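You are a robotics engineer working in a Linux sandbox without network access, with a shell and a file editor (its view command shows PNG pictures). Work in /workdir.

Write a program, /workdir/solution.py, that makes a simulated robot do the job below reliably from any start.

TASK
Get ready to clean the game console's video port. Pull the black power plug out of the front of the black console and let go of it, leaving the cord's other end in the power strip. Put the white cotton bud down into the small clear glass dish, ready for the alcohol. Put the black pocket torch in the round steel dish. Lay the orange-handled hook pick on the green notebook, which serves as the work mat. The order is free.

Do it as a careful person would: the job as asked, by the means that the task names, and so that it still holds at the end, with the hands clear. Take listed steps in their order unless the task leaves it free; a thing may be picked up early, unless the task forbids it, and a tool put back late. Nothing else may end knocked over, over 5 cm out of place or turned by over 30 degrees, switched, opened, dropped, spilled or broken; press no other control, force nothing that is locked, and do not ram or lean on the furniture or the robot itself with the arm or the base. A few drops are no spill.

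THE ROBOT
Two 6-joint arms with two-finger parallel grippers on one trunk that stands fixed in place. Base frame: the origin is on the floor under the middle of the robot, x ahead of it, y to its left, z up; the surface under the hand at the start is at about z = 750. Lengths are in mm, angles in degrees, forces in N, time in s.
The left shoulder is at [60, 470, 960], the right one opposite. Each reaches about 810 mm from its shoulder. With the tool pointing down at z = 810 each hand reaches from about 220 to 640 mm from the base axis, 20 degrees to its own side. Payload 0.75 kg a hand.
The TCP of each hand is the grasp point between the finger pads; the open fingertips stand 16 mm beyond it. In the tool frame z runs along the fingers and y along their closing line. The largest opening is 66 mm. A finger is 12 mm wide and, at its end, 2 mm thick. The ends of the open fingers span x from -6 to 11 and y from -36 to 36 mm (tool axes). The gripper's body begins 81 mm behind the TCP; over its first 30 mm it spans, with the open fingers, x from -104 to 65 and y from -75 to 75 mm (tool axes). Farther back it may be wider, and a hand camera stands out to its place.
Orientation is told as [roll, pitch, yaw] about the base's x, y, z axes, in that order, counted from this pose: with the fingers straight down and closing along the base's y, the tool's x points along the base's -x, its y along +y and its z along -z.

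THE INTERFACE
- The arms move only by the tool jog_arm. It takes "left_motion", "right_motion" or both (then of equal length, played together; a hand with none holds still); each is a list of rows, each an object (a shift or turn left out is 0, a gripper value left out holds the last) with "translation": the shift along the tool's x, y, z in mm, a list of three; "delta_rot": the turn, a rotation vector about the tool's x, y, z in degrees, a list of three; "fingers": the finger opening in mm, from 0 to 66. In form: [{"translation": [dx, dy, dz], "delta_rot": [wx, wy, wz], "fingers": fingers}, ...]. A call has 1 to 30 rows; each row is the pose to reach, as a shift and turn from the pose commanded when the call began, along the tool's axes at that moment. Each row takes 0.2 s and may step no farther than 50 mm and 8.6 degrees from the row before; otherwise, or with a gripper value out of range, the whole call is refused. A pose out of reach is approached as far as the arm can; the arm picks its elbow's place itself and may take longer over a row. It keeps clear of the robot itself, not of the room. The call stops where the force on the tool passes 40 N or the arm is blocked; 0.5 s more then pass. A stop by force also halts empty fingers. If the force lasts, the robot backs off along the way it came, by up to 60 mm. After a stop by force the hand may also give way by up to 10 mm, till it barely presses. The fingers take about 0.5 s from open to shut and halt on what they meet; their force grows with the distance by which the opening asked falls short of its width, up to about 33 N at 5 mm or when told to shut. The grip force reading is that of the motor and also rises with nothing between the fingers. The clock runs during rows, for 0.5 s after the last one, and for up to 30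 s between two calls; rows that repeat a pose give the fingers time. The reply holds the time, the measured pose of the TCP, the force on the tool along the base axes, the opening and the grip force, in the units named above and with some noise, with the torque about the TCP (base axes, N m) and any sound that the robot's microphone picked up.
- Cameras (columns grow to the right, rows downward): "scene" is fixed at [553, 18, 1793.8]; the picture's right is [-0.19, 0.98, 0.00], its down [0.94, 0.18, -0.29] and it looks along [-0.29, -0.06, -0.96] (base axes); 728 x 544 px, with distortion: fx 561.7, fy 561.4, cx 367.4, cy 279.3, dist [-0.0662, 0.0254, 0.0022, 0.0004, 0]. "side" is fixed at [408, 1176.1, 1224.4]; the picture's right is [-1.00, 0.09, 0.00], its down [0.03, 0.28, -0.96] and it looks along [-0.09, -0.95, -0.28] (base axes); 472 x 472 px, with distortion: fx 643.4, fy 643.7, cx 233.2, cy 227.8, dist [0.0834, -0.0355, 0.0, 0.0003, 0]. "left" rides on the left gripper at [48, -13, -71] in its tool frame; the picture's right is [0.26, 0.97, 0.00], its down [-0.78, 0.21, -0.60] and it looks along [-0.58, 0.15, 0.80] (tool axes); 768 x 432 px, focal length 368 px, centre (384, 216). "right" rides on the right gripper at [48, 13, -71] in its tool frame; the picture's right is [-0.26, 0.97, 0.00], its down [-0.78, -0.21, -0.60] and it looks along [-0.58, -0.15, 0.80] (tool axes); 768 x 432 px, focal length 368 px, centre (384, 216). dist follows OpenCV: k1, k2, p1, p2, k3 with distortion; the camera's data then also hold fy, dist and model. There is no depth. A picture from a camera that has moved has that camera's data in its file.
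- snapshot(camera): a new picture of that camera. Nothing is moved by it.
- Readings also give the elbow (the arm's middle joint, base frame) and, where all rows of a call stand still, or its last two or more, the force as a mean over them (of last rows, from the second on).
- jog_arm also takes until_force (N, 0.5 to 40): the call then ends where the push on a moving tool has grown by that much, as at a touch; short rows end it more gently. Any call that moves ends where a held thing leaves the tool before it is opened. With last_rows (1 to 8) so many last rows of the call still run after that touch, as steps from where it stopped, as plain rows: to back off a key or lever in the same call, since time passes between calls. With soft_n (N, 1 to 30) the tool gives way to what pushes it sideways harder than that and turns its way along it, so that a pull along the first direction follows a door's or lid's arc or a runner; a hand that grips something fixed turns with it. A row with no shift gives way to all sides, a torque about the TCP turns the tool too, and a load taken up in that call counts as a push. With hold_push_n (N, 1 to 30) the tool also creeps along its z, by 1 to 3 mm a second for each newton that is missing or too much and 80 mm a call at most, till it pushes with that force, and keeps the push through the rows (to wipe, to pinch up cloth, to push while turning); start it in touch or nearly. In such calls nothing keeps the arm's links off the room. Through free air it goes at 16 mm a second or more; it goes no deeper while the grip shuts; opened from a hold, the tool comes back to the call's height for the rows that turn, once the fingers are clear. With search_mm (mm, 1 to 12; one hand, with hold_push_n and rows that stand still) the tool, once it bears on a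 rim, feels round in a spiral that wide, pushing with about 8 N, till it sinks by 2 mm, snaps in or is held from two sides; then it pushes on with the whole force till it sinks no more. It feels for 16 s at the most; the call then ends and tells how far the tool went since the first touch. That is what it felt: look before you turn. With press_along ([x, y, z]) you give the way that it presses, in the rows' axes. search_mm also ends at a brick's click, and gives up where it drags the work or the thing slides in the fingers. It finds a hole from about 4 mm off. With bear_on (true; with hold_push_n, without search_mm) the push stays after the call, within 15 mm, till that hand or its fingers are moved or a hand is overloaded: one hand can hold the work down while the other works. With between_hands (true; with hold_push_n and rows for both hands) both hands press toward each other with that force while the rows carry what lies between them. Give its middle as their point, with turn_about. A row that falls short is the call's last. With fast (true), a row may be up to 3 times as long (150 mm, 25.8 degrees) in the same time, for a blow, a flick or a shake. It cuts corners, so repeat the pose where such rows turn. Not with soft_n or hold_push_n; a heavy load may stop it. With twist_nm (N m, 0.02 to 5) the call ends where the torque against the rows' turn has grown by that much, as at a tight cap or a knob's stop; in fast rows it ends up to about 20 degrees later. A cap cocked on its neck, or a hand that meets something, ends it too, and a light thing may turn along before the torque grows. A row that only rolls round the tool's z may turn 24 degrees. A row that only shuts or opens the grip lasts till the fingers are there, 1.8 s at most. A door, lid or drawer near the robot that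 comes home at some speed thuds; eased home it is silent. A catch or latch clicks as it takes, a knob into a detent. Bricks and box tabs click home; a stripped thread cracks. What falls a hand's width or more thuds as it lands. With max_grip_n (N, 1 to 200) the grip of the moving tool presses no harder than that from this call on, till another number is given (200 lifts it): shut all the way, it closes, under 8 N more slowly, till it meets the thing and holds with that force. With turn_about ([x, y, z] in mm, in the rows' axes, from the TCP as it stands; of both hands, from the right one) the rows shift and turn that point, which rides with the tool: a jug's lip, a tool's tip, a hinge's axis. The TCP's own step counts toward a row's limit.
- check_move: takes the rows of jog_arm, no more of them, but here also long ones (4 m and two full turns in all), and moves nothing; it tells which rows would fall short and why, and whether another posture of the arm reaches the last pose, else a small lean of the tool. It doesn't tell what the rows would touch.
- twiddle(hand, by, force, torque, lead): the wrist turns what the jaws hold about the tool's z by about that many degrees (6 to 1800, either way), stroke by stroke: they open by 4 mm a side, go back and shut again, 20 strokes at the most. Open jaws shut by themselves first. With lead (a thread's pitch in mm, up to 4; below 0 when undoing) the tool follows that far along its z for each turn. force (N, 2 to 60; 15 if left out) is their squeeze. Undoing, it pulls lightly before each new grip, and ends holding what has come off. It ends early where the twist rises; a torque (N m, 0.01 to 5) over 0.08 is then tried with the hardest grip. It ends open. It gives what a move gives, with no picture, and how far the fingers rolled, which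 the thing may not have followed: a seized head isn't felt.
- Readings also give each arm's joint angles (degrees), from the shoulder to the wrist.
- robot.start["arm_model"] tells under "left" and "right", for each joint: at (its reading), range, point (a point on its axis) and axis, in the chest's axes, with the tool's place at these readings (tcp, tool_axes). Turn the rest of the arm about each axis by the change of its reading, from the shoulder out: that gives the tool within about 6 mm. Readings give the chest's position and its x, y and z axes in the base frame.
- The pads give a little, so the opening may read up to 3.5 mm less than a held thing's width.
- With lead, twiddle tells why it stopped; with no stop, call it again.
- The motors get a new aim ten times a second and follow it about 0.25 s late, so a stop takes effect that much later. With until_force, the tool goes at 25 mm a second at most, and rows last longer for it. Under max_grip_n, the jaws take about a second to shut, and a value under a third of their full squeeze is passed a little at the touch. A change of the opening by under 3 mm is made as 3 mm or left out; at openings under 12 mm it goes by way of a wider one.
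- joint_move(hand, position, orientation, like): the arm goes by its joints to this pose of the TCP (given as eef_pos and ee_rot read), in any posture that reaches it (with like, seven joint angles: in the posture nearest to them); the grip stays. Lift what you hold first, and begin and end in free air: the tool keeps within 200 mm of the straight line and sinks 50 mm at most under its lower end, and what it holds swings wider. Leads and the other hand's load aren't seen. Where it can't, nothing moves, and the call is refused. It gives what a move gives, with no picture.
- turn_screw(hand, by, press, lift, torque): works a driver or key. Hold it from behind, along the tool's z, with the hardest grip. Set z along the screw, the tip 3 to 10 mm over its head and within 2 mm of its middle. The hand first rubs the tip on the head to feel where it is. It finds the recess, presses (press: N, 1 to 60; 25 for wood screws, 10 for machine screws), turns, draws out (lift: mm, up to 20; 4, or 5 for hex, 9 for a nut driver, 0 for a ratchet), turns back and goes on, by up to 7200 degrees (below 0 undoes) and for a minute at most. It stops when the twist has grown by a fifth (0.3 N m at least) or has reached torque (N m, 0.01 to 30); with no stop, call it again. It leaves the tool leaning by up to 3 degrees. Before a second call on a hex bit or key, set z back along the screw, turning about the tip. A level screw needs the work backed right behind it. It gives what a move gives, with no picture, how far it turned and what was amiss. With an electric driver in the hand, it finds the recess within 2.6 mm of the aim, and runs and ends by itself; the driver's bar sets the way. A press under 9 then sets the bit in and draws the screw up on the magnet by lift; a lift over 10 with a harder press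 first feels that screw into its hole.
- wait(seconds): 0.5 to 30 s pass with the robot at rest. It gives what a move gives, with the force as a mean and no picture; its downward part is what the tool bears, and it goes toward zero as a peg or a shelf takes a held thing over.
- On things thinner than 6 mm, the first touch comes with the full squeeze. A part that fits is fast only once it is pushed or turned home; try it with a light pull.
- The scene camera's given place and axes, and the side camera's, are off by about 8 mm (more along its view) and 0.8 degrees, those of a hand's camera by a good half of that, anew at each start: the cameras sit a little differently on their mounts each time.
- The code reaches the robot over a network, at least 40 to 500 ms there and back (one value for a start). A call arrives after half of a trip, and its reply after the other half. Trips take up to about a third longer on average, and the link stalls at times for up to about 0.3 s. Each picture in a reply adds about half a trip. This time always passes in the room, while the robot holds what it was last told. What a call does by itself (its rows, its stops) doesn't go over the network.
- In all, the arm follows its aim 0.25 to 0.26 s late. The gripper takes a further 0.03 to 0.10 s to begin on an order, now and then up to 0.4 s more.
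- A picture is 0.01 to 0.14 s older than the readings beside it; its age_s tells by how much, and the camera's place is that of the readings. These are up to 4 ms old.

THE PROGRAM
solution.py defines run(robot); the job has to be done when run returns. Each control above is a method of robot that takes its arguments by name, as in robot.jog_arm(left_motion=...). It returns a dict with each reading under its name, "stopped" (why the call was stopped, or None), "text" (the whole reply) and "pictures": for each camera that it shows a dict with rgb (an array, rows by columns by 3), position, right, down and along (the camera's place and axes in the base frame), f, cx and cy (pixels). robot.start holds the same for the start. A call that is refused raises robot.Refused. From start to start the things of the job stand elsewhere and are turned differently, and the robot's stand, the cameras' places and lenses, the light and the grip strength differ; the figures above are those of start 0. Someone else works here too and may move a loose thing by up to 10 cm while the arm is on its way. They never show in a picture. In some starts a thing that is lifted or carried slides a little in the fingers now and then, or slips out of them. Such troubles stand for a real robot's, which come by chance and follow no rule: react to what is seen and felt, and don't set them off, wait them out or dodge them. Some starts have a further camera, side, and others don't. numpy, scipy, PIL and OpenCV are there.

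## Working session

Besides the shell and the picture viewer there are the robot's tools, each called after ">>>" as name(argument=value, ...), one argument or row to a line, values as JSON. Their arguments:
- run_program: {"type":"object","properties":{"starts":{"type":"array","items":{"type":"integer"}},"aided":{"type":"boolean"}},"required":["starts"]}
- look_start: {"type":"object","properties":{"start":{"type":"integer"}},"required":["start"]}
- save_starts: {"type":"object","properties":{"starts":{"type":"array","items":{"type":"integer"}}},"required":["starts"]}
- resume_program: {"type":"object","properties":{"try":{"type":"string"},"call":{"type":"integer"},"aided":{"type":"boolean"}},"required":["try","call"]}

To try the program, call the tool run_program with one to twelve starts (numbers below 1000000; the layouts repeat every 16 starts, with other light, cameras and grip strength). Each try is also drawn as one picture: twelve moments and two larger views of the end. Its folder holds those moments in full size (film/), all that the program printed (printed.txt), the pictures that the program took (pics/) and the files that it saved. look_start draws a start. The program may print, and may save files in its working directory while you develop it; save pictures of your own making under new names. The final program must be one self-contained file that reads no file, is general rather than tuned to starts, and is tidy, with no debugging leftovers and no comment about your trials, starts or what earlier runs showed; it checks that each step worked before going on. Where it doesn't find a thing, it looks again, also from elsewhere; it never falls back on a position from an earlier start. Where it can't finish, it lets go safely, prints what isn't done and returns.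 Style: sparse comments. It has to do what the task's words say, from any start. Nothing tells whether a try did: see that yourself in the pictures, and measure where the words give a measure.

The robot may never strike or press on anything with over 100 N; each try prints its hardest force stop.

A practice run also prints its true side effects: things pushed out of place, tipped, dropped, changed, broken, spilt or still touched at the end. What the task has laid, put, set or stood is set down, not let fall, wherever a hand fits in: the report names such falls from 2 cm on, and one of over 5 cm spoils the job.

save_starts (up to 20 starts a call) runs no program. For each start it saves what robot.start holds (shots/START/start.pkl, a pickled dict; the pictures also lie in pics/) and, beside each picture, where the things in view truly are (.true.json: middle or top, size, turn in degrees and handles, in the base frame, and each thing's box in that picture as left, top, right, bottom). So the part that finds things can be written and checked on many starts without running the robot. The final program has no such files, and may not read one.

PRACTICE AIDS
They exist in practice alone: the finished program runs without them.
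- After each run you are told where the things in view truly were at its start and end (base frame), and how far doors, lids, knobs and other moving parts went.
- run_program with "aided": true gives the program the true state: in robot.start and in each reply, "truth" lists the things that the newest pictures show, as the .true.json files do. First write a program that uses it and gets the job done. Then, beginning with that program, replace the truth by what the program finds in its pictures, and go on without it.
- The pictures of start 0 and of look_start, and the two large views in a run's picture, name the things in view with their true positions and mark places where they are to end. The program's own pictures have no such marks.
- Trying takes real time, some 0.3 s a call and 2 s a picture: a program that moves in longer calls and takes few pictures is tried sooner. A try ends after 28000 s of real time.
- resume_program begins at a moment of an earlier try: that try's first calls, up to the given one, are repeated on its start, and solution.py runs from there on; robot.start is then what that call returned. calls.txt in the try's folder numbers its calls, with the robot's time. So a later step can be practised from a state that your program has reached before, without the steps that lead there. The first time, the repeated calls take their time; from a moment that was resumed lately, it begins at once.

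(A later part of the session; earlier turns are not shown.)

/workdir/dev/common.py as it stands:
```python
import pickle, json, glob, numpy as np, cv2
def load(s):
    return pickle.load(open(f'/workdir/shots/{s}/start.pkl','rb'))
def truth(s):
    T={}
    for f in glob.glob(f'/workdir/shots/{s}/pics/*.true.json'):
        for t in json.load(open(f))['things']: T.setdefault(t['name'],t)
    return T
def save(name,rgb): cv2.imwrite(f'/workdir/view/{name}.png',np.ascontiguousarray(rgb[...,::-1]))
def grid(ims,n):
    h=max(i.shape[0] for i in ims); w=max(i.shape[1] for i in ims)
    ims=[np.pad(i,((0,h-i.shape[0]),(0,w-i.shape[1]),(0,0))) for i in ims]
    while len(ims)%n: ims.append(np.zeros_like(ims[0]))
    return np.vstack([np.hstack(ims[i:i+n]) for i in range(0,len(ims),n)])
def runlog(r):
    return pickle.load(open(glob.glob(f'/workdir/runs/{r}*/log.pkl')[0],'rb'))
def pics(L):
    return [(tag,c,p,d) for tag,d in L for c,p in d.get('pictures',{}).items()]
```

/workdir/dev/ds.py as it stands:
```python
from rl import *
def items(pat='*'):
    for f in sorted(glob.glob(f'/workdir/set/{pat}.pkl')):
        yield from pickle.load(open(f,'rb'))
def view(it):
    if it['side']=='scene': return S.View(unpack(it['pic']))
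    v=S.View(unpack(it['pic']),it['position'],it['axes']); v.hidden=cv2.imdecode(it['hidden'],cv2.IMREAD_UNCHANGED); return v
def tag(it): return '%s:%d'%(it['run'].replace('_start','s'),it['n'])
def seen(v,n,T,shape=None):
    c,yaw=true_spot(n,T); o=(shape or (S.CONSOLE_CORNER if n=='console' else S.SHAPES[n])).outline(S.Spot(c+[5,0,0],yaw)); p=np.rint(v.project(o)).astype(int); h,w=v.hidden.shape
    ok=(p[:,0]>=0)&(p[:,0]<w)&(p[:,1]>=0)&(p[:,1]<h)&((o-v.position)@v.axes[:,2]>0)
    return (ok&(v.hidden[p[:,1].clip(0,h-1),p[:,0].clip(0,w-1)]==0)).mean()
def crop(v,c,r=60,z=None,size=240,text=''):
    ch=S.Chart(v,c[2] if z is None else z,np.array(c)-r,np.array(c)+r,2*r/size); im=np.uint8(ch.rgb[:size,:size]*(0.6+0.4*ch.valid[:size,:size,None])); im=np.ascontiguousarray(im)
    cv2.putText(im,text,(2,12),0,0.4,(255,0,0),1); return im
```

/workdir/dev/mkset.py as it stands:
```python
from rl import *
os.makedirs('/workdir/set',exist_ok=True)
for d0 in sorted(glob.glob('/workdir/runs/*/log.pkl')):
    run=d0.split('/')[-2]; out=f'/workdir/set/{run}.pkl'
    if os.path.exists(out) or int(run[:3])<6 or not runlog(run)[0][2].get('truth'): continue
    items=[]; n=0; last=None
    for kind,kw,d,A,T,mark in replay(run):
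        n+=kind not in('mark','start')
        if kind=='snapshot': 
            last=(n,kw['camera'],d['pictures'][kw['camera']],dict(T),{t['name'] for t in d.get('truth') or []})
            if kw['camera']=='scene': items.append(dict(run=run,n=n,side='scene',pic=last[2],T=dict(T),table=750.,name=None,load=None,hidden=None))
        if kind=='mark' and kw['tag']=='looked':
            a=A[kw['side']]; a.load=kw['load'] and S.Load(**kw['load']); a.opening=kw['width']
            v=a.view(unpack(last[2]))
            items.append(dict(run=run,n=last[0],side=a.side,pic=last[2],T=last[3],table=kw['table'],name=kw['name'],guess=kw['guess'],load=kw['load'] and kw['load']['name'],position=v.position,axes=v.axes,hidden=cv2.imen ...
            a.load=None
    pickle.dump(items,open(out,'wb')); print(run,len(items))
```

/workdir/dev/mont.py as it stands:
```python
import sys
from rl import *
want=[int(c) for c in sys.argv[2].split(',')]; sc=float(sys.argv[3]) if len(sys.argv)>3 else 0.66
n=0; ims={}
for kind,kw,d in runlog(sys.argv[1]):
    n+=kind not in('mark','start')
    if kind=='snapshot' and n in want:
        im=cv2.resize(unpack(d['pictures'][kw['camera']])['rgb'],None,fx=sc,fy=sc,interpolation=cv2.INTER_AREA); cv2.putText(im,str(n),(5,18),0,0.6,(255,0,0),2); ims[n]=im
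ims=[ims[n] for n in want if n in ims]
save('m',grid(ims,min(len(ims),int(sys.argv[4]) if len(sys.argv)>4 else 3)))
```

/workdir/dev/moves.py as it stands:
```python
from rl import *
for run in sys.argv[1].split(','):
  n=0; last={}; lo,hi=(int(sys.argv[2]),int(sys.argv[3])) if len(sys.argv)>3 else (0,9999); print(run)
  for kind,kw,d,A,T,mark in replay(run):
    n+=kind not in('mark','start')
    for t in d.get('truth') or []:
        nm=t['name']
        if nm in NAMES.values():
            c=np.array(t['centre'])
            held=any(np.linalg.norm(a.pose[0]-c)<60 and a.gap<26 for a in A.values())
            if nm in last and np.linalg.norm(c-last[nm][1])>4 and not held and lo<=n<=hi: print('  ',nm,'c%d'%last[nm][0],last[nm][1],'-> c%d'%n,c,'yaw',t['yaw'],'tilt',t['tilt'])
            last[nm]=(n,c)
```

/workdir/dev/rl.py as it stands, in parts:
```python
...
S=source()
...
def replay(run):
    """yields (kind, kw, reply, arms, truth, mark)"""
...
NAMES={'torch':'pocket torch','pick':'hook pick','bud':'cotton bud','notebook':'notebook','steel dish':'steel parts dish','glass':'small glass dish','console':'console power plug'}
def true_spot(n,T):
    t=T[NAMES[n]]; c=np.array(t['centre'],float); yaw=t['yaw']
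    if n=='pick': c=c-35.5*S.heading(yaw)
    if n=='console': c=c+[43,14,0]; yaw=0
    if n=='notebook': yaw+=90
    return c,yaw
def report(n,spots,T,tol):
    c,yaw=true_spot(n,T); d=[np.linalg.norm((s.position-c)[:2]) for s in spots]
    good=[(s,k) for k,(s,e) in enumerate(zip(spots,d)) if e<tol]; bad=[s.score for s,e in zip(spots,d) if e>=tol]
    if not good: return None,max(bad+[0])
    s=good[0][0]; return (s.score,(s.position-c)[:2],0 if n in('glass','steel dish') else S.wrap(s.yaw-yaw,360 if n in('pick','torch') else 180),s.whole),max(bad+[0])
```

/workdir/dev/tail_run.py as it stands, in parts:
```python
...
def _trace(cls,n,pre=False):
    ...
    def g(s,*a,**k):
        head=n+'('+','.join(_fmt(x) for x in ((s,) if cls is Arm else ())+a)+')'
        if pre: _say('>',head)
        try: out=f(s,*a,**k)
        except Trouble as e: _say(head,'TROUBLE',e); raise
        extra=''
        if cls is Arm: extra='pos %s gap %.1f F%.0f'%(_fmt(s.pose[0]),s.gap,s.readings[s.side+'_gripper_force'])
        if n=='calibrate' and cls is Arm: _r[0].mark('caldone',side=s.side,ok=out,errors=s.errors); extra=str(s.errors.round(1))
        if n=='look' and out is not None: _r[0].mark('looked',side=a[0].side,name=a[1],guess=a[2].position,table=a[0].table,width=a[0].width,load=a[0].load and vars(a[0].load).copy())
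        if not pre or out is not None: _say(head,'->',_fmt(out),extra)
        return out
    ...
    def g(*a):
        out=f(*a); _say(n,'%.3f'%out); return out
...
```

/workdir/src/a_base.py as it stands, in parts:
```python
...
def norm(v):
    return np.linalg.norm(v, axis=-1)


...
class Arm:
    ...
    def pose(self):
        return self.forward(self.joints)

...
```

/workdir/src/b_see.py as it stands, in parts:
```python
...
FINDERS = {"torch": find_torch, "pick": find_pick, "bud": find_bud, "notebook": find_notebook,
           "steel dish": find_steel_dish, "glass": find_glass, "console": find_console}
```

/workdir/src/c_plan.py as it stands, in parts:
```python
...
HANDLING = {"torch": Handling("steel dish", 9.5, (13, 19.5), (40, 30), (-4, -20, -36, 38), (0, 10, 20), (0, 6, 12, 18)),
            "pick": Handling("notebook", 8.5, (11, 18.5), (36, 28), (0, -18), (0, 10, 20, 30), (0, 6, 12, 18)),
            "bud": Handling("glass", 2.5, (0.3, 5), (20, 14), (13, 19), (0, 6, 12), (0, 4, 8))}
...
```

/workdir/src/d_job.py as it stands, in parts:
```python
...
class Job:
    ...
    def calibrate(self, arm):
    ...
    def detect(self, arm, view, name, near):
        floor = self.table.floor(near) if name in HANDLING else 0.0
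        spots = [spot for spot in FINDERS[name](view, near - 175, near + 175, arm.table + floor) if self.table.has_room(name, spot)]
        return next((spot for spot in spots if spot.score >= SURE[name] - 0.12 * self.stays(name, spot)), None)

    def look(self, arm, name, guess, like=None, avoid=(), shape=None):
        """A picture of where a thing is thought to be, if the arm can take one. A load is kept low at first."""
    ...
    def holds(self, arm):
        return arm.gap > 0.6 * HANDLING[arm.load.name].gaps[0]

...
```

>>> run_program(
  starts=[18,19,20,21,22,23],
  aided=true,
)

```text
start 18: the program ran to its end; ended at 535 s after 310 calls; force stops 3, the hardest at 40 N; side effects: none; picture: runs/009_start18/film.png
truly, at the start (base frame, mm): console power plug middle [657.0, -148.0, 779.0], turned -90.0 degrees; cotton bud middle [405.0, 8.0, 752.0], turned -65.0 degrees; small glass dish middle [323.0, -141.0, 767.0], turned 73.0 degrees; pocket torch middle [481.0, -270.0, 760.0], turned -91.0 degrees; steel parts dish middle [339.0, -387.0, 771.0], turned 56.0 degrees; hook pick middle [386.0, -214.0, 758.0], turned 172.0 degrees; notebook middle [337.0, 211.0, 756.0], turned -86.0 degrees; torch button middle [480.0, -285.0, 770.0], slid to -0.0 (shut 0.0, open 2.0); wooden toothpick middle [515.0, -303.0, 753.0], turned 13.0 degrees; console video plug middle [565.0, 47.0, 755.0], turned -140.0 degrees; bottle cap middle [685.0, -372.0, 937.0], turned -102.0 degrees; alcohol bottle middle [685.0, -372.0, 846.0], turned -102.0 degrees; console power cord middle [692.0, -204.0, 763.0]; console power button middle [722.0, -134.0, 807.0], slid to -0.0 (shut 0.0, open 2.0); video lead middle [662.0, 201.0, 754.0]
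truly, at the end (base frame, mm): console power plug middle [628.0, -146.0, 760.0], turned -67.0 degrees; cotton bud middle [333.0, -147.0, 779.0], turned -30.0 degrees; small glass dish middle [323.0, -141.0, 767.0], turned 73.0 degrees; pocket torch middle [340.0, -386.0, 774.0], turned -80.0 degrees; steel parts dish middle [339.0, -387.0, 771.0], turned 56.0 degrees; hook pick middle [338.0, 208.0, 771.0], turned 110.0 degrees; notebook middle [337.0, 211.0, 756.0], turned -86.0 degrees; torch button middle [343.0, -401.0, 784.0], slid to -0.0 (shut 0.0, open 2.0); number two button middle [532.0, 494.0, 779.0], slid to -0.0 (shut 0.0, open 2.0); number three button middle [532.0, 475.0, 779.0], slid to -0.0 (shut 0.0, open 2.0); left thumb stick middle [557.0, 529.0, 791.0], turned to 0.0 degrees (shut 0.0, open 20.0); number four button middle [532.0, 456.0, 779.0], slid to -0.0 (shut 0.0, open 2.0); left stick dome middle [557.0, 529.0, 778.0], turned to 0.0 degrees (shut 0.0, open 20.0); game controller middle [530.0, 485.0, 764.0], turned -90.0 degrees; link button middle [556.0, 485.0, 779.0], slid to -0.0 (shut 0.0, open 2.0); right thumb stick middle [557.0, 441.0, 791.0], turned to 0.0 degrees (shut 0.0, open 20.0)
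truly, parts that move: torch button slides from 0 (shut) to 2 (open) mm: -0 at the start, -0 to -0 on the way, -0 at the end; console power button slides from 0 (shut) to 2 (open) mm: -0 at the start, -0 to -0 on the way, -0 at the end; number two button slides from 0 (shut) to 2 (open) mm: -0 at the start, -0 to -0 on the way, -0 at the end; number three button slides from 0 (shut) to 2 (open) mm: -0 at the start, -0 to -0 on the way, -0 at the end; left thumb stick turns from 0 (shut) to 20 (open) degrees: 0 at the start, 0 to 0 on the way, 0 at the end; number four button slides from 0 (shut) to 2 (open) mm: -0 at the start, -0 to -0 on the way, -0 at the end; left stick dome turns from 0 (shut) to 20 (open) degrees: 0 at the start, 0 to 0 on the way, 0 at the end; link button slides from 0 (shut) to 2 (open) mm: -0 at the start, -0 to -0 on the way, -0 at the end

start 19: the program ran to its end; ended at 563 s after 308 calls; force stops 1, the hardest at 40 N; side effects: none; picture: runs/009_start19/film.png
truly, at the start (base frame, mm): console power plug middle [657.0, -148.0, 779.0], turned -90.0 degrees; cotton bud middle [276.0, 23.0, 752.0], turned 110.0 degrees; small glass dish middle [488.0, -101.0, 767.0], turned -133.0 degrees; pocket torch middle [481.0, -270.0, 760.0], turned -91.0 degrees; steel parts dish middle [314.0, -403.0, 771.0], turned 77.0 degrees; hook pick middle [341.0, -158.0, 758.0], turned 63.0 degrees; notebook middle [344.0, 175.0, 756.0], turned -80.0 degrees; bottle cap middle [685.0, -372.0, 937.0], turned -102.0 degrees; torch button middle [480.0, -285.0, 770.0], slid to -0.0 (shut 0.0, open 2.0); wooden toothpick middle [515.0, -303.0, 753.0], turned 13.0 degrees; console video plug middle [565.0, 47.0, 755.0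], turned -140.0 degrees; alcohol bottle middle [685.0, -372.0, 846.0], turned -102.0 degrees; video lead middle [662.0, 201.0, 754.0]; console power cord middle [692.0, -204.0, 763.0]
truly, at the end (base frame, mm): console power plug middle [643.0, -147.0, 760.0], turned -77.0 degrees; cotton bud middle [499.0, -107.0, 779.0], turned 163.0 degrees; small glass dish middle [488.0, -101.0, 767.0], turned -133.0 degrees; pocket torch middle [312.0, -403.0, 774.0], turned -81.0 degrees; steel parts dish middle [314.0, -403.0, 771.0], turned 77.0 degrees; hook pick middle [349.0, 174.0, 771.0], turned -170.0 degrees; notebook middle [344.0, 175.0, 756.0], turned -80.0 degrees; torch button middle [314.0, -418.0, 784.0], slid to -0.0 (shut 0.0, open 2.0); number one button middle [532.0, 513.0, 779.0], slid to -0.0 (shut 0.0, open 2.0); number two button middle [532.0, 494.0, 779.0], slid to -0.0 (shut 0.0, open 2.0); number three button middle [532.0, 475.0, 779.0], slid to -0.0 (shut 0.0, open 2.0); left thumb stick middle [557.0, 529.0, 791.0], turned to 0.0 degrees (shut 0.0, open 20.0); number four button middle [532.0, 456.0, 779.0], slid to -0.0 (shut 0.0, open 2.0); left stick dome middle [557.0, 529.0, 778.0], turned to -0.0 degrees (shut 0.0, open 20.0); game controller middle [530.0, 485.0, 764.0], turned -90.0 degrees; link button middle [556.0, 485.0, 779.0], slid to -0.0 (shut 0.0, open 2.0)
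truly, parts that move: torch button slides from 0 (shut) to 2 (open) mm: -0 at the start, -0 to -0 on the way, -0 at the end; number one button slides from 0 (shut) to 2 (open) mm: -0 at the start, -0 to -0 on the way, -0 at the end; number two button slides from 0 (shut) to 2 (open) mm: -0 at the start, -0 to -0 on the way, -0 at the end; number three button slides from 0 (shut) to 2 (open) mm: -0 at the start, -0 to -0 on the way, -0 at the end; left thumb stick turns from 0 (shut) to 20 (open) degrees: 0 at the start, 0 to 0 on the way, 0 at the end; number four button slides from 0 (shut) to 2 (open) mm: -0 at the start, -0 to -0 on the way, -0 at the end; left stick dome turns from 0 (shut) to 20 (open) degrees: -0 at the start, -0 to -0 on the way, -0 at the end; link button slides from 0 (shut) to 2 (open) mm: -0 at the start, -0 to -0 on the way, -0 at the end

start 20: the program ran to its end; ended at 438 s after 256 calls; force stops 0; side effects: none; picture: runs/009_start20/film.png
truly, at the start (base frame, mm): console power plug middle [607.0, -98.0, 779.0], turned -90.0 degrees; cotton bud middle [379.0, -11.0, 752.0], turned -137.0 degrees; small glass dish middle [385.0, -96.0, 767.0], turned -76.0 degrees; pocket torch middle [431.0, -220.0, 760.0], turned -91.0 degrees; steel parts dish middle [261.0, -214.0, 771.0], turned -97.0 degrees; hook pick middle [224.0, -1.0, 758.0], turned -101.0 degrees; notebook middle [303.0, 284.0, 756.0], turned 89.0 degrees; torch button middle [430.0, -235.0, 770.0], slid to -0.0 (shut 0.0, open 2.0); wooden toothpick middle [465.0, -253.0, 753.0], turned 13.0 degrees; console video plug middle [515.0, 97.0, 755.0], turned -140.0 degrees; bottle cap middle [635.0, -322.0, 937.0], turned -102.0 degrees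; alcohol bottle middle [635.0, -322.0, 846.0], turned -102.0 degrees; console power cord middle [642.0, -154.0, 763.0]; console power button middle [672.0, -84.0, 807.0], slid to -0.0 (shut 0.0, open 2.0); video lead middle [612.0, 251.0, 754.0]; power strip switch middle [722.0, -225.0, 783.0], turned to 12.0 degrees (shut -12.0, open 12.0)
truly, at the end (base frame, mm): console power plug middle [577.0, -95.0, 760.0], turned -66.0 degrees; cotton bud middle [377.0, -86.0, 779.0], turned 138.0 degrees; small glass dish middle [385.0, -96.0, 767.0], turned -76.0 degrees; pocket torch middle [260.0, -214.0, 774.0], turned -52.0 degrees; steel parts dish middle [261.0, -214.0, 771.0], turned -97.0 degrees; hook pick middle [302.0, 298.0, 771.0], turned 1.0 degrees; notebook middle [303.0, 289.0, 756.0], turned 88.0 degrees; left thumb stick middle [507.0, 579.0, 791.0], turned to 0.0 degrees (shut 0.0, open 20.0); right thumb stick middle [507.0, 491.0, 791.0], turned to 0.0 degrees (shut 0.0, open 20.0); link button middle [506.0, 535.0, 779.0], slid to -0.0 (shut 0.0, open 2.0); game controller middle [480.0, 535.0, 764.0], turned -90.0 degrees; left stick dome middle [507.0, 579.0, 778.0], turned to 0.0 degrees (shut 0.0, open 20.0); right stick dome middle [507.0, 491.0, 778.0], turned to 0.0 degrees (shut 0.0, open 20.0); flowered mug middle [509.0, -770.0, 802.0], turned -132.0 degrees; bottle cap middle [635.0, -322.0, 937.0], turned -102.0 degrees; small usb plug middle [576.0, 448.0, 754.0], turned 175.0 degrees
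truly, parts that move: torch button slides from 0 (shut) to 2 (open) mm: -0 at the start, -0 to -0 on the way, -0 at the end; console power button slides from 0 (shut) to 2 (open) mm: -0 at the start, -0 to -0 on the way, -0 at the end; power strip switch turns from -12 (shut) to 12 (open) degrees: 12 at the start, 12 to 12 on the way, 12 at the end; number one button slides from 0 (shut) to 2 (open) mm: -0 at the start, -0 to -0 on the way, -0 at the end; left thumb stick turns from 0 (shut) to 20 (open) degrees: 0 at the start, 0 to 0 on the way, 0 at the end; right thumb stick turns from 0 (shut) to 20 (open) degrees: 0 at the start, 0 to 0 on the way, 0 at the end; link button slides from 0 (shut) to 2 (open) mm: -0 at the start, -0 to -0 on the way, -0 at the end; left stick dome turns from 0 (shut) to 20 (open) degrees: 0 at the start, 0 to 0 on the way, 0 at the end

start 21: the program ran to its end; ended at 538 s after 290 calls; force stops 1, the hardest at 40 N; side effects: none; picture: runs/009_start21/film.png
truly, at the start (base frame, mm): console power plug middle [657.0, -148.0, 779.0], turned -90.0 degrees; cotton bud middle [290.0, -4.0, 752.0], turned -136.0 degrees; small glass dish middle [529.0, -232.0, 767.0], turned 94.0 degrees; pocket torch middle [481.0, -270.0, 760.0], turned -91.0 degrees; steel parts dish middle [336.0, -340.0, 771.0], turned -34.0 degrees; hook pick middle [362.0, -130.0, 758.0], turned -17.0 degrees; notebook middle [356.0, 166.0, 756.0], turned 102.0 degrees; torch button middle [480.0, -285.0, 770.0], slid to -0.0 (shut 0.0, open 2.0); wooden toothpick middle [515.0, -302.0, 753.0], turned 13.0 degrees; bottle cap middle [685.0, -372.0, 937.0], turned -102.0 degrees; console video plug middle [565.0, 47.0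, 755.0], turned -140.0 degrees; alcohol bottle middle [685.0, -372.0, 846.0], turned -102.0 degrees; console power cord middle [692.0, -204.0, 763.0]; console power button middle [722.0, -134.0, 807.0], slid to -0.0 (shut 0.0, open 2.0); video lead middle [662.0, 202.0, 754.0]; power strip switch middle [772.0, -275.0, 783.0], turned to 12.0 degrees (shut -12.0, open 12.0)
truly, at the end (base frame, mm): console power plug middle [643.0, -146.0, 760.0], turned -77.0 degrees; cotton bud middle [538.0, -240.0, 779.0], turned 138.0 degrees; small glass dish middle [529.0, -232.0, 767.0], turned 94.0 degrees; pocket torch middle [336.0, -339.0, 774.0], turned -71.0 degrees; steel parts dish middle [335.0, -340.0, 771.0], turned -34.0 degrees; hook pick middle [356.0, 178.0, 771.0], turned 12.0 degrees; notebook middle [355.0, 172.0, 756.0], turned 101.0 degrees; number one button middle [532.0, 514.0, 779.0], slid to -0.0 (shut 0.0, open 2.0); torch button middle [341.0, -353.0, 784.0], slid to -0.0 (shut 0.0, open 2.0); number two button middle [532.0, 495.0, 779.0], slid to -0.0 (shut 0.0, open 2.0); number three button middle [532.0, 476.0, 779.0], slid to -0.0 (shut 0.0, open 2.0); left thumb stick middle [557.0, 529.0, 791.0], turned to 0.0 degrees (shut 0.0, open 20.0); number four button middle [532.0, 457.0, 779.0], slid to -0.0 (shut 0.0, open 2.0); left stick dome middle [557.0, 529.0, 778.0], turned to 0.0 degrees (shut 0.0, open 20.0); game controller middle [530.0, 485.0, 764.0], turned -90.0 degrees; link button middle [556.0, 485.0, 779.0], slid to -0.0 (shut 0.0, open 2.0)
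truly, parts that move: torch button slides from 0 (shut) to 2 (open) mm: -0 at the start, -0 to -0 on the way, -0 at the end; console power button slides from 0 (shut) to 2 (open) mm: -0 at the start, -0 to -0 on the way, -0 at the end; power strip switch turns from -12 (shut) to 12 (open) degrees: 12 at the start, 12 to 12 on the way, 12 at the end; number one button slides from 0 (shut) to 2 (open) mm: -0 at the start, -0 to -0 on the way, -0 at the end; number two button slides from 0 (shut) to 2 (open) mm: -0 at the start, -0 to -0 on the way, -0 at the end; number three button slides from 0 (shut) to 2 (open) mm: -0 at the start, -0 to -0 on the way, -0 at the end; left thumb stick turns from 0 (shut) to 20 (open) degrees: 0 at the start, 0 to 0 on the way, 0 at the end; number four button slides from 0 (shut) to 2 (open) mm: -0 at the start, -0 to -0 on the way, -0 at the end

start 22: the program ran to its end; ended at 435 s after 257 calls; force stops 0; side effects: none; picture: runs/009_start22/film.png
truly, at the start (base frame, mm): console power plug middle [607.0, -198.0, 779.0], turned -90.0 degrees; cotton bud middle [407.0, -88.0, 752.0], turned 158.0 degrees; small glass dish middle [362.0, -194.0, 767.0], turned 41.0 degrees; pocket torch middle [431.0, -320.0, 760.0], turned -91.0 degrees; steel parts dish middle [302.0, -417.0, 771.0], turned 7.0 degrees; hook pick middle [249.0, -132.0, 758.0], turned 179.0 degrees; notebook middle [307.0, 75.0, 756.0], turned 26.0 degrees; console video plug middle [515.0, -3.0, 755.0], turned -140.0 degrees; bottle cap middle [635.0, -422.0, 937.0], turned -102.0 degrees; torch button middle [430.0, -335.0, 770.0], slid to -0.0 (shut 0.0, open 2.0); wooden toothpick middle [465.0, -353.0, 753.0], turned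 13.0 degrees; alcohol bottle middle [635.0, -422.0, 846.0], turned -102.0 degrees; video lead middle [612.0, 151.0, 754.0]; console power button middle [672.0, -184.0, 807.0], slid to -0.0 (shut 0.0, open 2.0); disc lid middle [746.0, -47.0, 809.0], turned to -0.0 degrees (shut 0.0, open 100.0); game console middle [730.0, -100.0, 778.0], turned -90.0 degrees
truly, at the end (base frame, mm): console power plug middle [592.0, -196.0, 760.0], turned -77.0 degrees; cotton bud middle [356.0, -184.0, 779.0], turned 131.0 degrees; small glass dish middle [362.0, -194.0, 767.0], turned 41.0 degrees; pocket torch middle [305.0, -421.0, 774.0], turned 160.0 degrees; steel parts dish middle [302.0, -417.0, 771.0], turned 7.0 degrees; hook pick middle [308.0, 73.0, 771.0], turned 100.0 degrees; notebook middle [307.0, 75.0, 756.0], turned 26.0 degrees; torch button middle [291.0, -416.0, 784.0], slid to -0.0 (shut 0.0, open 2.0); left thumb stick middle [507.0, 479.0, 791.0], turned to 0.0 degrees (shut 0.0, open 20.0); game controller middle [480.0, 435.0, 764.0], turned -90.0 degrees; right thumb stick middle [507.0, 391.0, 791.0], turned to 0.0 degrees (shut 0.0, open 20.0); right stick dome middle [507.0, 391.0, 778.0], turned to -0.0 degrees (shut 0.0, open 20.0); bottle cap middle [635.0, -422.0, 937.0], turned -102.0 degrees; wooden toothpick middle [466.0, -353.0, 751.0], turned 13.0 degrees; alcohol bottle middle [635.0, -422.0, 846.0], turned -102.0 degrees; small usb plug middle [576.0, 348.0, 754.0], turned 175.0 degrees
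truly, parts that move: torch button slides from 0 (shut) to 2 (open) mm: -0 at the start, -0 to -0 on the way, -0 at the end; console power button slides from 0 (shut) to 2 (open) mm: -0 at the start, -0 to -0 on the way, -0 at the end; disc lid turns from 0 (shut) to 100 (open) degrees: -0 at the start, -0 to -0 on the way, -0 at the end; left thumb stick turns from 0 (shut) to 20 (open) degrees: 0 at the start, 0 to 0 on the way, 0 at the end; number one button slides from 0 (shut) to 2 (open) mm: -0 at the start, -0 to -0 on the way, -0 at the end; number two button slides from 0 (shut) to 2 (open) mm: -0 at the start, -0 to -0 on the way, -0 at the end; left stick dome turns from 0 (shut) to 20 (open) degrees: -0 at the start, -0 to -0 on the way, -0 at the end; number three button slides from 0 (shut) to 2 (open) mm: -0 at the start, -0 to -0 on the way, -0 at the end

start 23: the program ran to its end; ended at 467 s after 246 calls; force stops 0; side effects: none; picture: runs/009_start23/film.png
truly, at the start (base frame, mm): console power plug middle [657.0, -248.0, 779.0], turned -90.0 degrees; cotton bud middle [298.0, -165.0, 752.0], turned 23.0 degrees; small glass dish middle [485.0, -186.0, 767.0], turned -104.0 degrees; pocket torch middle [481.0, -370.0, 760.0], turned -91.0 degrees; steel parts dish middle [351.0, -372.0, 771.0], turned -101.0 degrees; hook pick middle [326.0, -240.0, 758.0], turned -168.0 degrees; notebook middle [404.0, 124.0, 756.0], turned 10.0 degrees; console video plug middle [565.0, -53.0, 755.0], turned -140.0 degrees; torch button middle [480.0, -385.0, 770.0], slid to -0.0 (shut 0.0, open 2.0); wooden toothpick middle [515.0, -403.0, 753.0], turned 13.0 degrees; bottle cap middle [685.0, -472.0, 937.0], turned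 -102.0 degrees; video lead middle [662.0, 101.0, 754.0]
truly, at the end (base frame, mm): console power plug middle [643.0, -248.0, 760.0], turned -77.0 degrees; cotton bud middle [478.0, -176.0, 779.0], turned -61.0 degrees; small glass dish middle [485.0, -186.0, 767.0], turned -104.0 degrees; pocket torch middle [352.0, -368.0, 774.0], turned -61.0 degrees; steel parts dish middle [353.0, -371.0, 771.0], turned -101.0 degrees; hook pick middle [399.0, 130.0, 771.0], turned 39.0 degrees; notebook middle [404.0, 123.0, 756.0], turned 10.0 degrees; torch button middle [360.0, -381.0, 784.0], slid to -0.0 (shut 0.0, open 2.0); number one button middle [532.0, 413.0, 779.0], slid to -0.0 (shut 0.0, open 2.0); left thumb stick middle [557.0, 429.0, 791.0], turned to 0.0 degrees (shut 0.0, open 20.0); number two button middle [532.0, 394.0, 779.0], slid to -0.0 (shut 0.0, open 2.0); left stick dome middle [557.0, 429.0, 778.0], turned to 0.0 degrees (shut 0.0, open 20.0); number three button middle [532.0, 375.0, 779.0], slid to -0.0 (shut 0.0, open 2.0); game controller middle [530.0, 385.0, 764.0], turned -90.0 degrees; wooden toothpick middle [518.0, -403.0, 751.0], turned 13.0 degrees; number four button middle [532.0, 356.0, 779.0], slid to -0.0 (shut 0.0, open 2.0)
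truly, parts that move: torch button slides from 0 (shut) to 2 (open) mm: -0 at the start, -0 to -0 on the way, -0 at the end; number one button slides from 0 (shut) to 2 (open) mm: -0 at the start, -0 to -0 on the way, -0 at the end; left thumb stick turns from 0 (shut) to 20 (open) degrees: 0 at the start, 0 to 0 on the way, 0 at the end; number two button slides from 0 (shut) to 2 (open) mm: -0 at the start, -0 to -0 on the way, -0 at the end; left stick dome turns from 0 (shut) to 20 (open) degrees: 0 at the start, 0 to 0 on the way, 0 at the end; number three button slides from 0 (shut) to 2 (open) mm: -0 at the start, -0 to -0 on the way, -0 at the end; number four button slides from 0 (shut) to 2 (open) mm: -0 at the start, -0 to -0 on the way, -0 at the end; link button slides from 0 (shut) to 2 (open) mm: -0 at the start, -0 to -0 on the way, -0 at the end
```

```bash
cd /workdir/dev; cat held.py; cat > sumr.sh <<'E'
#!/bin/bash
cd /workdir/runs
for d in $1*; do echo "== $d $(cat $d/printed.txt | grep -v '^$' | head -3 | cut -c1-200) looks $(grep -c 'look(' $d/trace.txt)"
grep -E "TROUBLE|STOPPED|detect.*None|calibrate.*False|Traceback|console_is_dark 0|> take|holds.*False" $d/trace.txt | sed -E 's/^ *[0-9.]+ //; s/,view,/,/; s/stopped in row [0-9]+ \([a-z ]+\): //; s/\(the readings.*measured one//; s/; the commanded.*one//; s/\.[0-9]//g; s/> take/T/' | cut -c1-110 | head -${2:-25} | tr '\n' ';' ; echo; done
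E
chmod +x sumr.sh; ./sumr.sh 009; python3 moves.py 009_start18,009_start19,009_start20,009_start21,009_start22,009_start23 | grep -v plug | cut -c1-120
```

```text
from rl import *
n=0
for kind,kw,d,A,T,mark in replay(sys.argv[1]):
    n+=kind not in('mark','start')
    if kind=='mark' and kw['tag'] in('inhand','before release'):
        p,R=kw['pose']; name=kw['name']
        if name:
            ld=kw['load']; t=T[NAMES[name]]; q=p+R@(ld['position']+ld['axes'][:,0]*S.SHAPES[name].ahead)
            print(n,kw['tag'],name,'believed',q,'true',t['centre'],'tilt',t['tilt'],'yaw',t['yaw'],round(S.yaw_of(R@ld['axes'][:,0])), 'diff',q-t['centre'])
        else: print(n,'plug',p,T['console power plug'])
== 009_start18  looks 32
c61 T(torch);c121 STOPPED right the force on the tool passed its limit at 40 N  pos [647, -149, 782] gap 21;c123 STOPPED right the force on the tool passed its limit at 40 N  pos [640, -149, 782] gap 21;c125 STOPPED right the force on the tool passed its limit at 40 N  pos [631, -149, 783] gap 20;c146 T(pick);c188 T(pick);c218 detect(left,notebook,[345, 209, 763]) -> None ;c246 T(bud);
== 009_start19  looks 33
c58 T(torch);c86 detect(right,steel dish,[316, -399, 791]) -> None ;c122 STOPPED right the force on the tool passed its limit at 40 N  pos [639, -142, 779] gap 20;c143 T(pick);c184 T(pick);c212 detect(left,notebook,[345, 173, 763]) -> None ;c240 T(bud);
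== 009_start20  looks 32
c58 T(torch);c81 detect(right,steel dish,[255, -207, 791]) -> None ;c131 T(pick);c160 detect(left,notebook,[300, 287, 763]) -> None ;c188 T(bud);
== 009_start21  looks 37
c56 T(torch);c83 detect(right,steel dish,[341, -338, 791]) -> None ;c118 STOPPED right the force on the tool passed its limit at 40 N  pos [651, -148, 777] gap 20;c135 T(pick);c182 T(bud);c201 STOPPED right the held thing left the tool pos [306, 4, 800] gap 0;c201 take(bud) TROUBLE the right arm was stopped: the held thing left the tool;c201 holds(right) -> False ;c207 T(bud);
== 009_start22  looks 32
c56 T(torch);c82 detect(right,steel dish,[309, -412, 791]) -> None ;c133 T(pick);c157 detect(right,notebook,[306, 74, 763]) -> None ;c187 T(bud);
== 009_start23  looks 31
c59 T(torch);c129 T(pick);c178 T(bud);
009_start18
009_start19
009_start20
009_start21
   cotton bud c200 [289.  -3. 753.] -> c201 [302.  42. 752.] yaw 141.0 tilt 0
009_start22
009_start23
```

```bash
cd /workdir/dev; python3 mkset.py; python3 - <<'E'
from ds import *
ims=[]
for it in items('009*'):
    if it['load'] and it['name'] in('steel dish','notebook') and it['position'][2]<990:
        v=view(it); n=it['name']
        sp=S.FINDERS[n](v,it['guess']-175,it['guess']+175,it['table']); g,b=report(n,sp,it['T'],25)
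        im=cv2.resize(np.uint8(v.rgb*(1-0.3*v.hidden[...,None])),None,fx=.45,fy=.45,interpolation=cv2.INTER_AREA)
        cv2.putText(im,tag(it)+' z%.0f seen%.2f %s'%(it['position'][2],seen(v,n,it['T']),g and '%.2f'%g[0]),(2,12),0,0.45,(255,0,0),1); ims.append(im)
save('m',grid(ims[:12],4))
E
for s in 20 21; do python3 held.py 009_start$s | grep -v plug; done
```

```text
009_start18 40
009_start19 41
009_start20 38
009_start21 44
009_start22 38
009_start23 37
79 inhand torch believed [ 424.5 -223.9  813.9] true [432.0, -221.0, 813.0] tilt 6 yaw -92.0 -91 diff [-7.5 -2.9  0.9]
85 inhand torch believed [ 256.8 -219.   826.6] true [262.0, -215.0, 827.0] tilt 5 yaw -51.0 -50 diff [-5.2 -4.  -0.4]
100 before release torch believed [ 256.4 -217.6  775.6] true [261.0, -214.0, 776.0] tilt 6 yaw -51.0 -50 diff [-4.6 -3.6 -0.4]
156 inhand pick believed [223.3   0.8 807.1] true [226.0, 2.0, 814.0] tilt 1 yaw -101.0 -101 diff [-2.7 -1.2 -6.9]
166 inhand pick believed [305.9 289.9 819. ] true [303.0, 292.0, 824.0] tilt 12 yaw 1.0 0 diff [ 2.9 -2.1 -5. ]
179 before release pick believed [304.6 289.3 767.5] true [302.0, 291.0, 773.0] tilt 18 yaw 0.0 0 diff [ 2.6 -1.7 -5.5]
208 inhand bud believed [366.2 -12.7 803.5] true [378.0, -11.0, 799.0] tilt 1 yaw -137.0 -136 diff [-11.8  -1.7   4.5]
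214 inhand bud believed [363.  -79.5 846.5] true [372.0, -79.0, 839.0] tilt 53 yaw 138.0 140 diff [-9.  -0.5  7.5]
220 before release bud believed [368.7 -85.6 793.4] true [377.0, -86.0, 785.0] tilt 54 yaw 138.0 140 diff [-8.3  0.4  8.4]
80 inhand torch believed [ 485.4 -272.8  807.3] true [478.0, -271.0, 818.0] tilt 8 yaw -91.0 -91 diff [  7.4  -1.8 -10.7]
87 inhand torch believed [ 346.9 -338.9  818.6] true [339.0, -337.0, 827.0] tilt 8 yaw -70.0 -70 diff [ 7.9 -1.9 -8.4]
100 before release torch believed [ 344.9 -340.8  768.2] true [337.0, -339.0, 776.0] tilt 8 yaw -71.0 -70 diff [ 7.9 -1.8 -7.8]
154 inhand pick believed [ 355.8 -132.5  798.5] true [359.0, -129.0, 797.0] tilt 3 yaw -18.0 -18 diff [-3.2 -3.5  1.5]
159 inhand pick believed [355.5 165.  827.3] true [356.0, 170.0, 826.0] tilt 0 yaw 10.0 10 diff [-0.5 -5.   1.3]
174 before release pick believed [357.1 168.  773.4] true [357.0, 172.0, 772.0] tilt 1 yaw 11.0 10 diff [ 0.1 -4.   1.4]
244 inhand bud believed [312.6  43.  798.3] true [304.0, 45.0, 808.0] tilt 27 yaw 140.0 -39 diff [ 8.6 -2.  -9.7]
249 inhand bud believed [ 550.9 -242.1  844.2] true [542.0, -242.0, 852.0] tilt 61 yaw 137.0 -41 diff [ 8.9 -0.1 -7.8]
255 before release bud believed [ 542.5 -239.   780.1] true [535.0, -238.0, 788.0] tilt 60 yaw 138.0 -40 diff [ 7.5 -1.  -7.9]
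```

View /workdir/view/m.png

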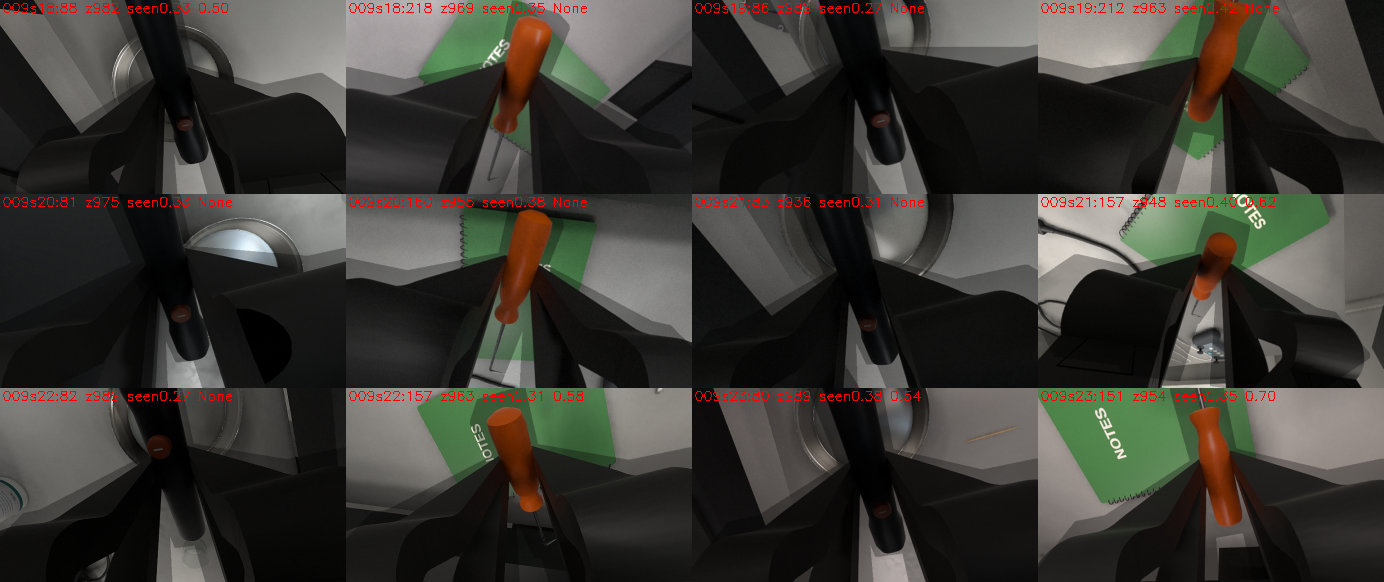

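```bash
cd /workdir/dev; cat > slide.py <<'E'
from rl import *
# thing's tilt against the tool's tilt while held
for run in sys.argv[1].split(','):
  n=0; cur=None; out=[]
  for kind,kw,d,A,T,mark in replay(run):
    n+=kind not in('mark','start')
    if not d.get('truth'): continue
    now=None
    for nm in S.HANDLING:
        t=next((t for t in d['truth'] if t['name']==NAMES[nm]),None)
        for a in A.values():
            if t and np.linalg.norm(a.pose[0]-t['centre'])<65 and 0.3<a.gap<24 and d[a.side+'_gripper_force']>20:
                p,R=a.pose; q=R.T@(np.array(t['centre'])-p); now=(nm,a.side)
                if now!=cur: out.append('\n %s %s:'%now); last=None
                s=(t['tilt'],round(np.degrees(np.arcsin(-R[2,0]))),*q.round().astype(int))
                if last is None or max(abs(x-y) for x,y in zip(s,last))>2: out.append('c%d t%d/%d (%d,%d,%d)'%(n,*s)); last=s
                cur=now
  print(run,*out)
E
python3 slide.py 009_start18,009_start19,009_start20,009_start21,009_start22,009_start23; python3 mont.py 009_start21 244,249,255 0.6
```

```text
Traceback (most recent call last):
  File "/workdir/dev/slide.py", line 12, in <module>
    if t and np.linalg.norm(a.pose[0]-t['centre'])<65 and 0.3<a.gap<24 and d[a.side+'_gripper_force']>20:
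                                                                           ~^^^^^^^^^^^^^^^^^^^^^^^^^
KeyError: 'right_gripper_force'
```

View /workdir/view/m.png

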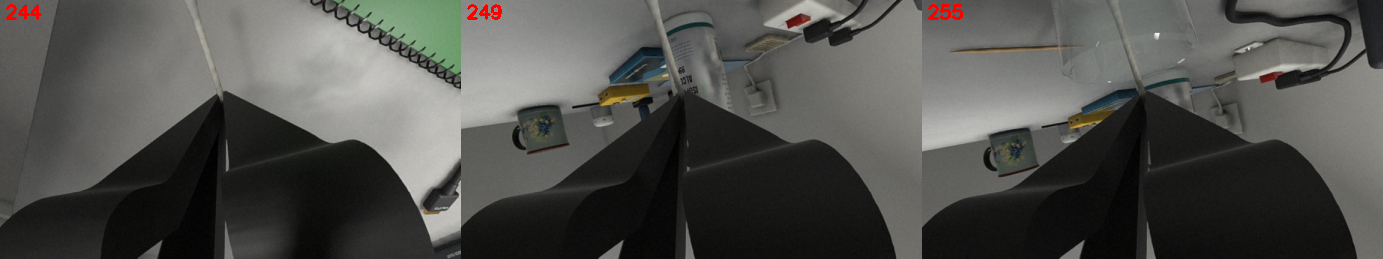

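```bash
cd /workdir/dev; sed -i "s/d\[a.side+'_gripper_force'\]/a.readings[a.side+'_gripper_force']/" slide.py; python3 slide.py 009_start18,009_start19,009_start20,009_start21,009_start22,009_start23 | cut -c1-330
```

```text
009_start18 
 torch right: c83 t5/0 (0,-6,2) c87 t15/-15 (-1,-6,2) c89 t5/0 (1,-5,3) 
 pick right: c164 t1/0 (-42,4,5) c167 t2/0 (-42,0,5) 
 pick left: c212 t0/0 (-42,-1,6) c215 t6/5 (-29,-4,5) c216 t28/-8 (-31,12,6) c217 t24/-16 (-39,11,7) c219 t22/0 (-43,8,8) c221 t22/0 (-37,11,7) 
 bud right: c264 t0/0 (25,-6,10) c268 t16/-15 (25,-6,13) c270 t49/49 (24,-4,9)
009_start19 
 torch right: c81 t7/0 (-2,-2,-1) c85 t15/-15 (-3,-2,0) c89 t7/0 (-3,-2,0) 
 pick right: c160 t0/0 (-34,5,3) c163 t0/0 (-35,8,4) 
 bud right: c170 t0/0 (-34,-47,24) 
 pick right: c171 t1/0 (-35,7,3) 
 bud right: c171 t0/0 (-34,-47,16) 
 pick right: c172 t1/0 (-35,7,4) 
 bud right: c172 t0/0 (-34,-47,14) 
 pick right: c173 t1/0 (-35,7,3) 
 bud right: c173 t0/0 (-34,-47,12) 
 pick right: c174 t0/0 (-35,7,3) 
 bud right: c174 t0/0 (-32,-46,12) 
 pick right: c175 t0/0 (-35,7,3) 
 bud right: c175 t0/0 (-32,-46,11) 
 pick right: c176 t0/0 (-35,7,4) 
 bud right: c176 t0/0 (-32,-46,10) 
 pick right: c177 t0/0 (-35,7,4) 
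 bud right: c177 t0/0 (-32,-46,10) 
 pick right: c178 t0/0 (-35,7,4) 
 bud right: c178 t0/0 (-32,-46,10) 
 pick right: c179 t0/0 (-35,7,4) 
 bud right: c179 t0/0 (-32,-46,10) 
 pick right: c180 t0/0 (-35,7,4) 
 bud right: c180 t0/0 (-32,-46,10) 
 pick left: c206 t0/1 (44,-2,8) c210 t14/-13 (43,-3,6) c216 t2/0 (44,-3,7) 
 bud right: c261 t1/0 (22,-4,8) c265 t16/-15 (23,-4,8) c267 t48/48 (20,-1,7)
009_start20 
 torch right: c77 t5/0 (0,6,7) c80 t15/-16 (1,9,6) c82 t15/-15 (-3,8,7) c84 t5/0 (-3,7,6) 
 pick left: c154 t0/0 (-35,2,1) c158 t15/-14 (-32,3,5) c161 t23/-14 (-33,6,1) c164 t11/-1 (-33,2,4) c176 t17/0 (-34,1,4) 
 bud right: c206 t0/0 (22,7,18) c210 t16/-15 (21,-5,19) c213 t53/49 (23,-6,13)
009_start21 
 torch right: c78 t8/0 (-2,-7,-4) c82 t8/0 (-1,-8,-1) c84 t15/-15 (0,-11,-4) c86 t8/0 (1,-7,-2) 
 pick left: c152 t1/30 (-33,5,35) c156 t16/15 (-35,3,35) c158 t0/30 (-33,5,35) 
 bud right: c200 t1/-1 (16,6,5) c242 t28/0 (22,-4,5) c246 t30/-14 (24,-6,7) c248 t61/56 (10,-5,4)
009_start22 
 torch right: c77 t9/0 (6,9,-3) c81 t16/-14 (10,10,0) c83 t18/-16 (19,2,1) c85 t10/0 (14,-4,-1) 
 pick right: c152 t0/10 (-46,3,9) c153 t24/10 (-46,3,11) c156 t34/-15 (-43,0,4) c158 t35/-16 (-45,1,7) c160 t25/10 (-38,13,6) 
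 bud right: c209 t5/0 (4,3,4) c213 t16/-15 (9,9,4) c215 t56/56 (2,8,14)
009_start23 
 torch right: c76 t7/0 (-1,-2,7) c79 t15/-15 (1,0,6) c81 t7/0 (2,-1,6) 
 pick right: c145 t0/-20 (35,-4,24) c149 t16/-4 (38,-5,26) c150 t6/-15 (38,-1,27) c152 t1/-20 (37,1,28) c163 t12/-20 (36,1,26) 
 bud right: c197 t1/0 (17,1,16) c200 t14/-13 (17,-1,17) c203 t16/-16 (17,-1,16) c204 t49/50 (20,0,15)
```

```bash
cd /workdir/dev; python3 - <<'E'
from ds import *
ims=[]
for it in items('009*'):
    if it['name']=='hover' and it['run'][-2:] in('20','21','22'):
        v=view(it); T=it['T']; txt=''
        near=sorted(('torch','pick','bud'),key=lambda n:np.linalg.norm(true_spot(n,T)[0][:2]-it['guess'][:2]))[0]
        n=S.HANDLING[it['load']].home if it['load'] else near
        sp=S.FINDERS[n](v,it['guess']-175,it['guess']+175,it['table']); g,b=report(n,sp,it['T'],25)
        im=cv2.resize(np.uint8(v.rgb*(1-0.3*v.hidden[...,None])),None,fx=.45,fy=.45,interpolation=cv2.INTER_AREA)
        cv2.putText(im,tag(it)+' %s seen%.2f %s'%(n,seen(v,n,it['T']),g and '%.2f'%g[0]),(2,12),0,0.45,(255,0,0),1); ims.append(im)
save('m',grid(ims[:16],4))
E
```

```text
(no output)
```

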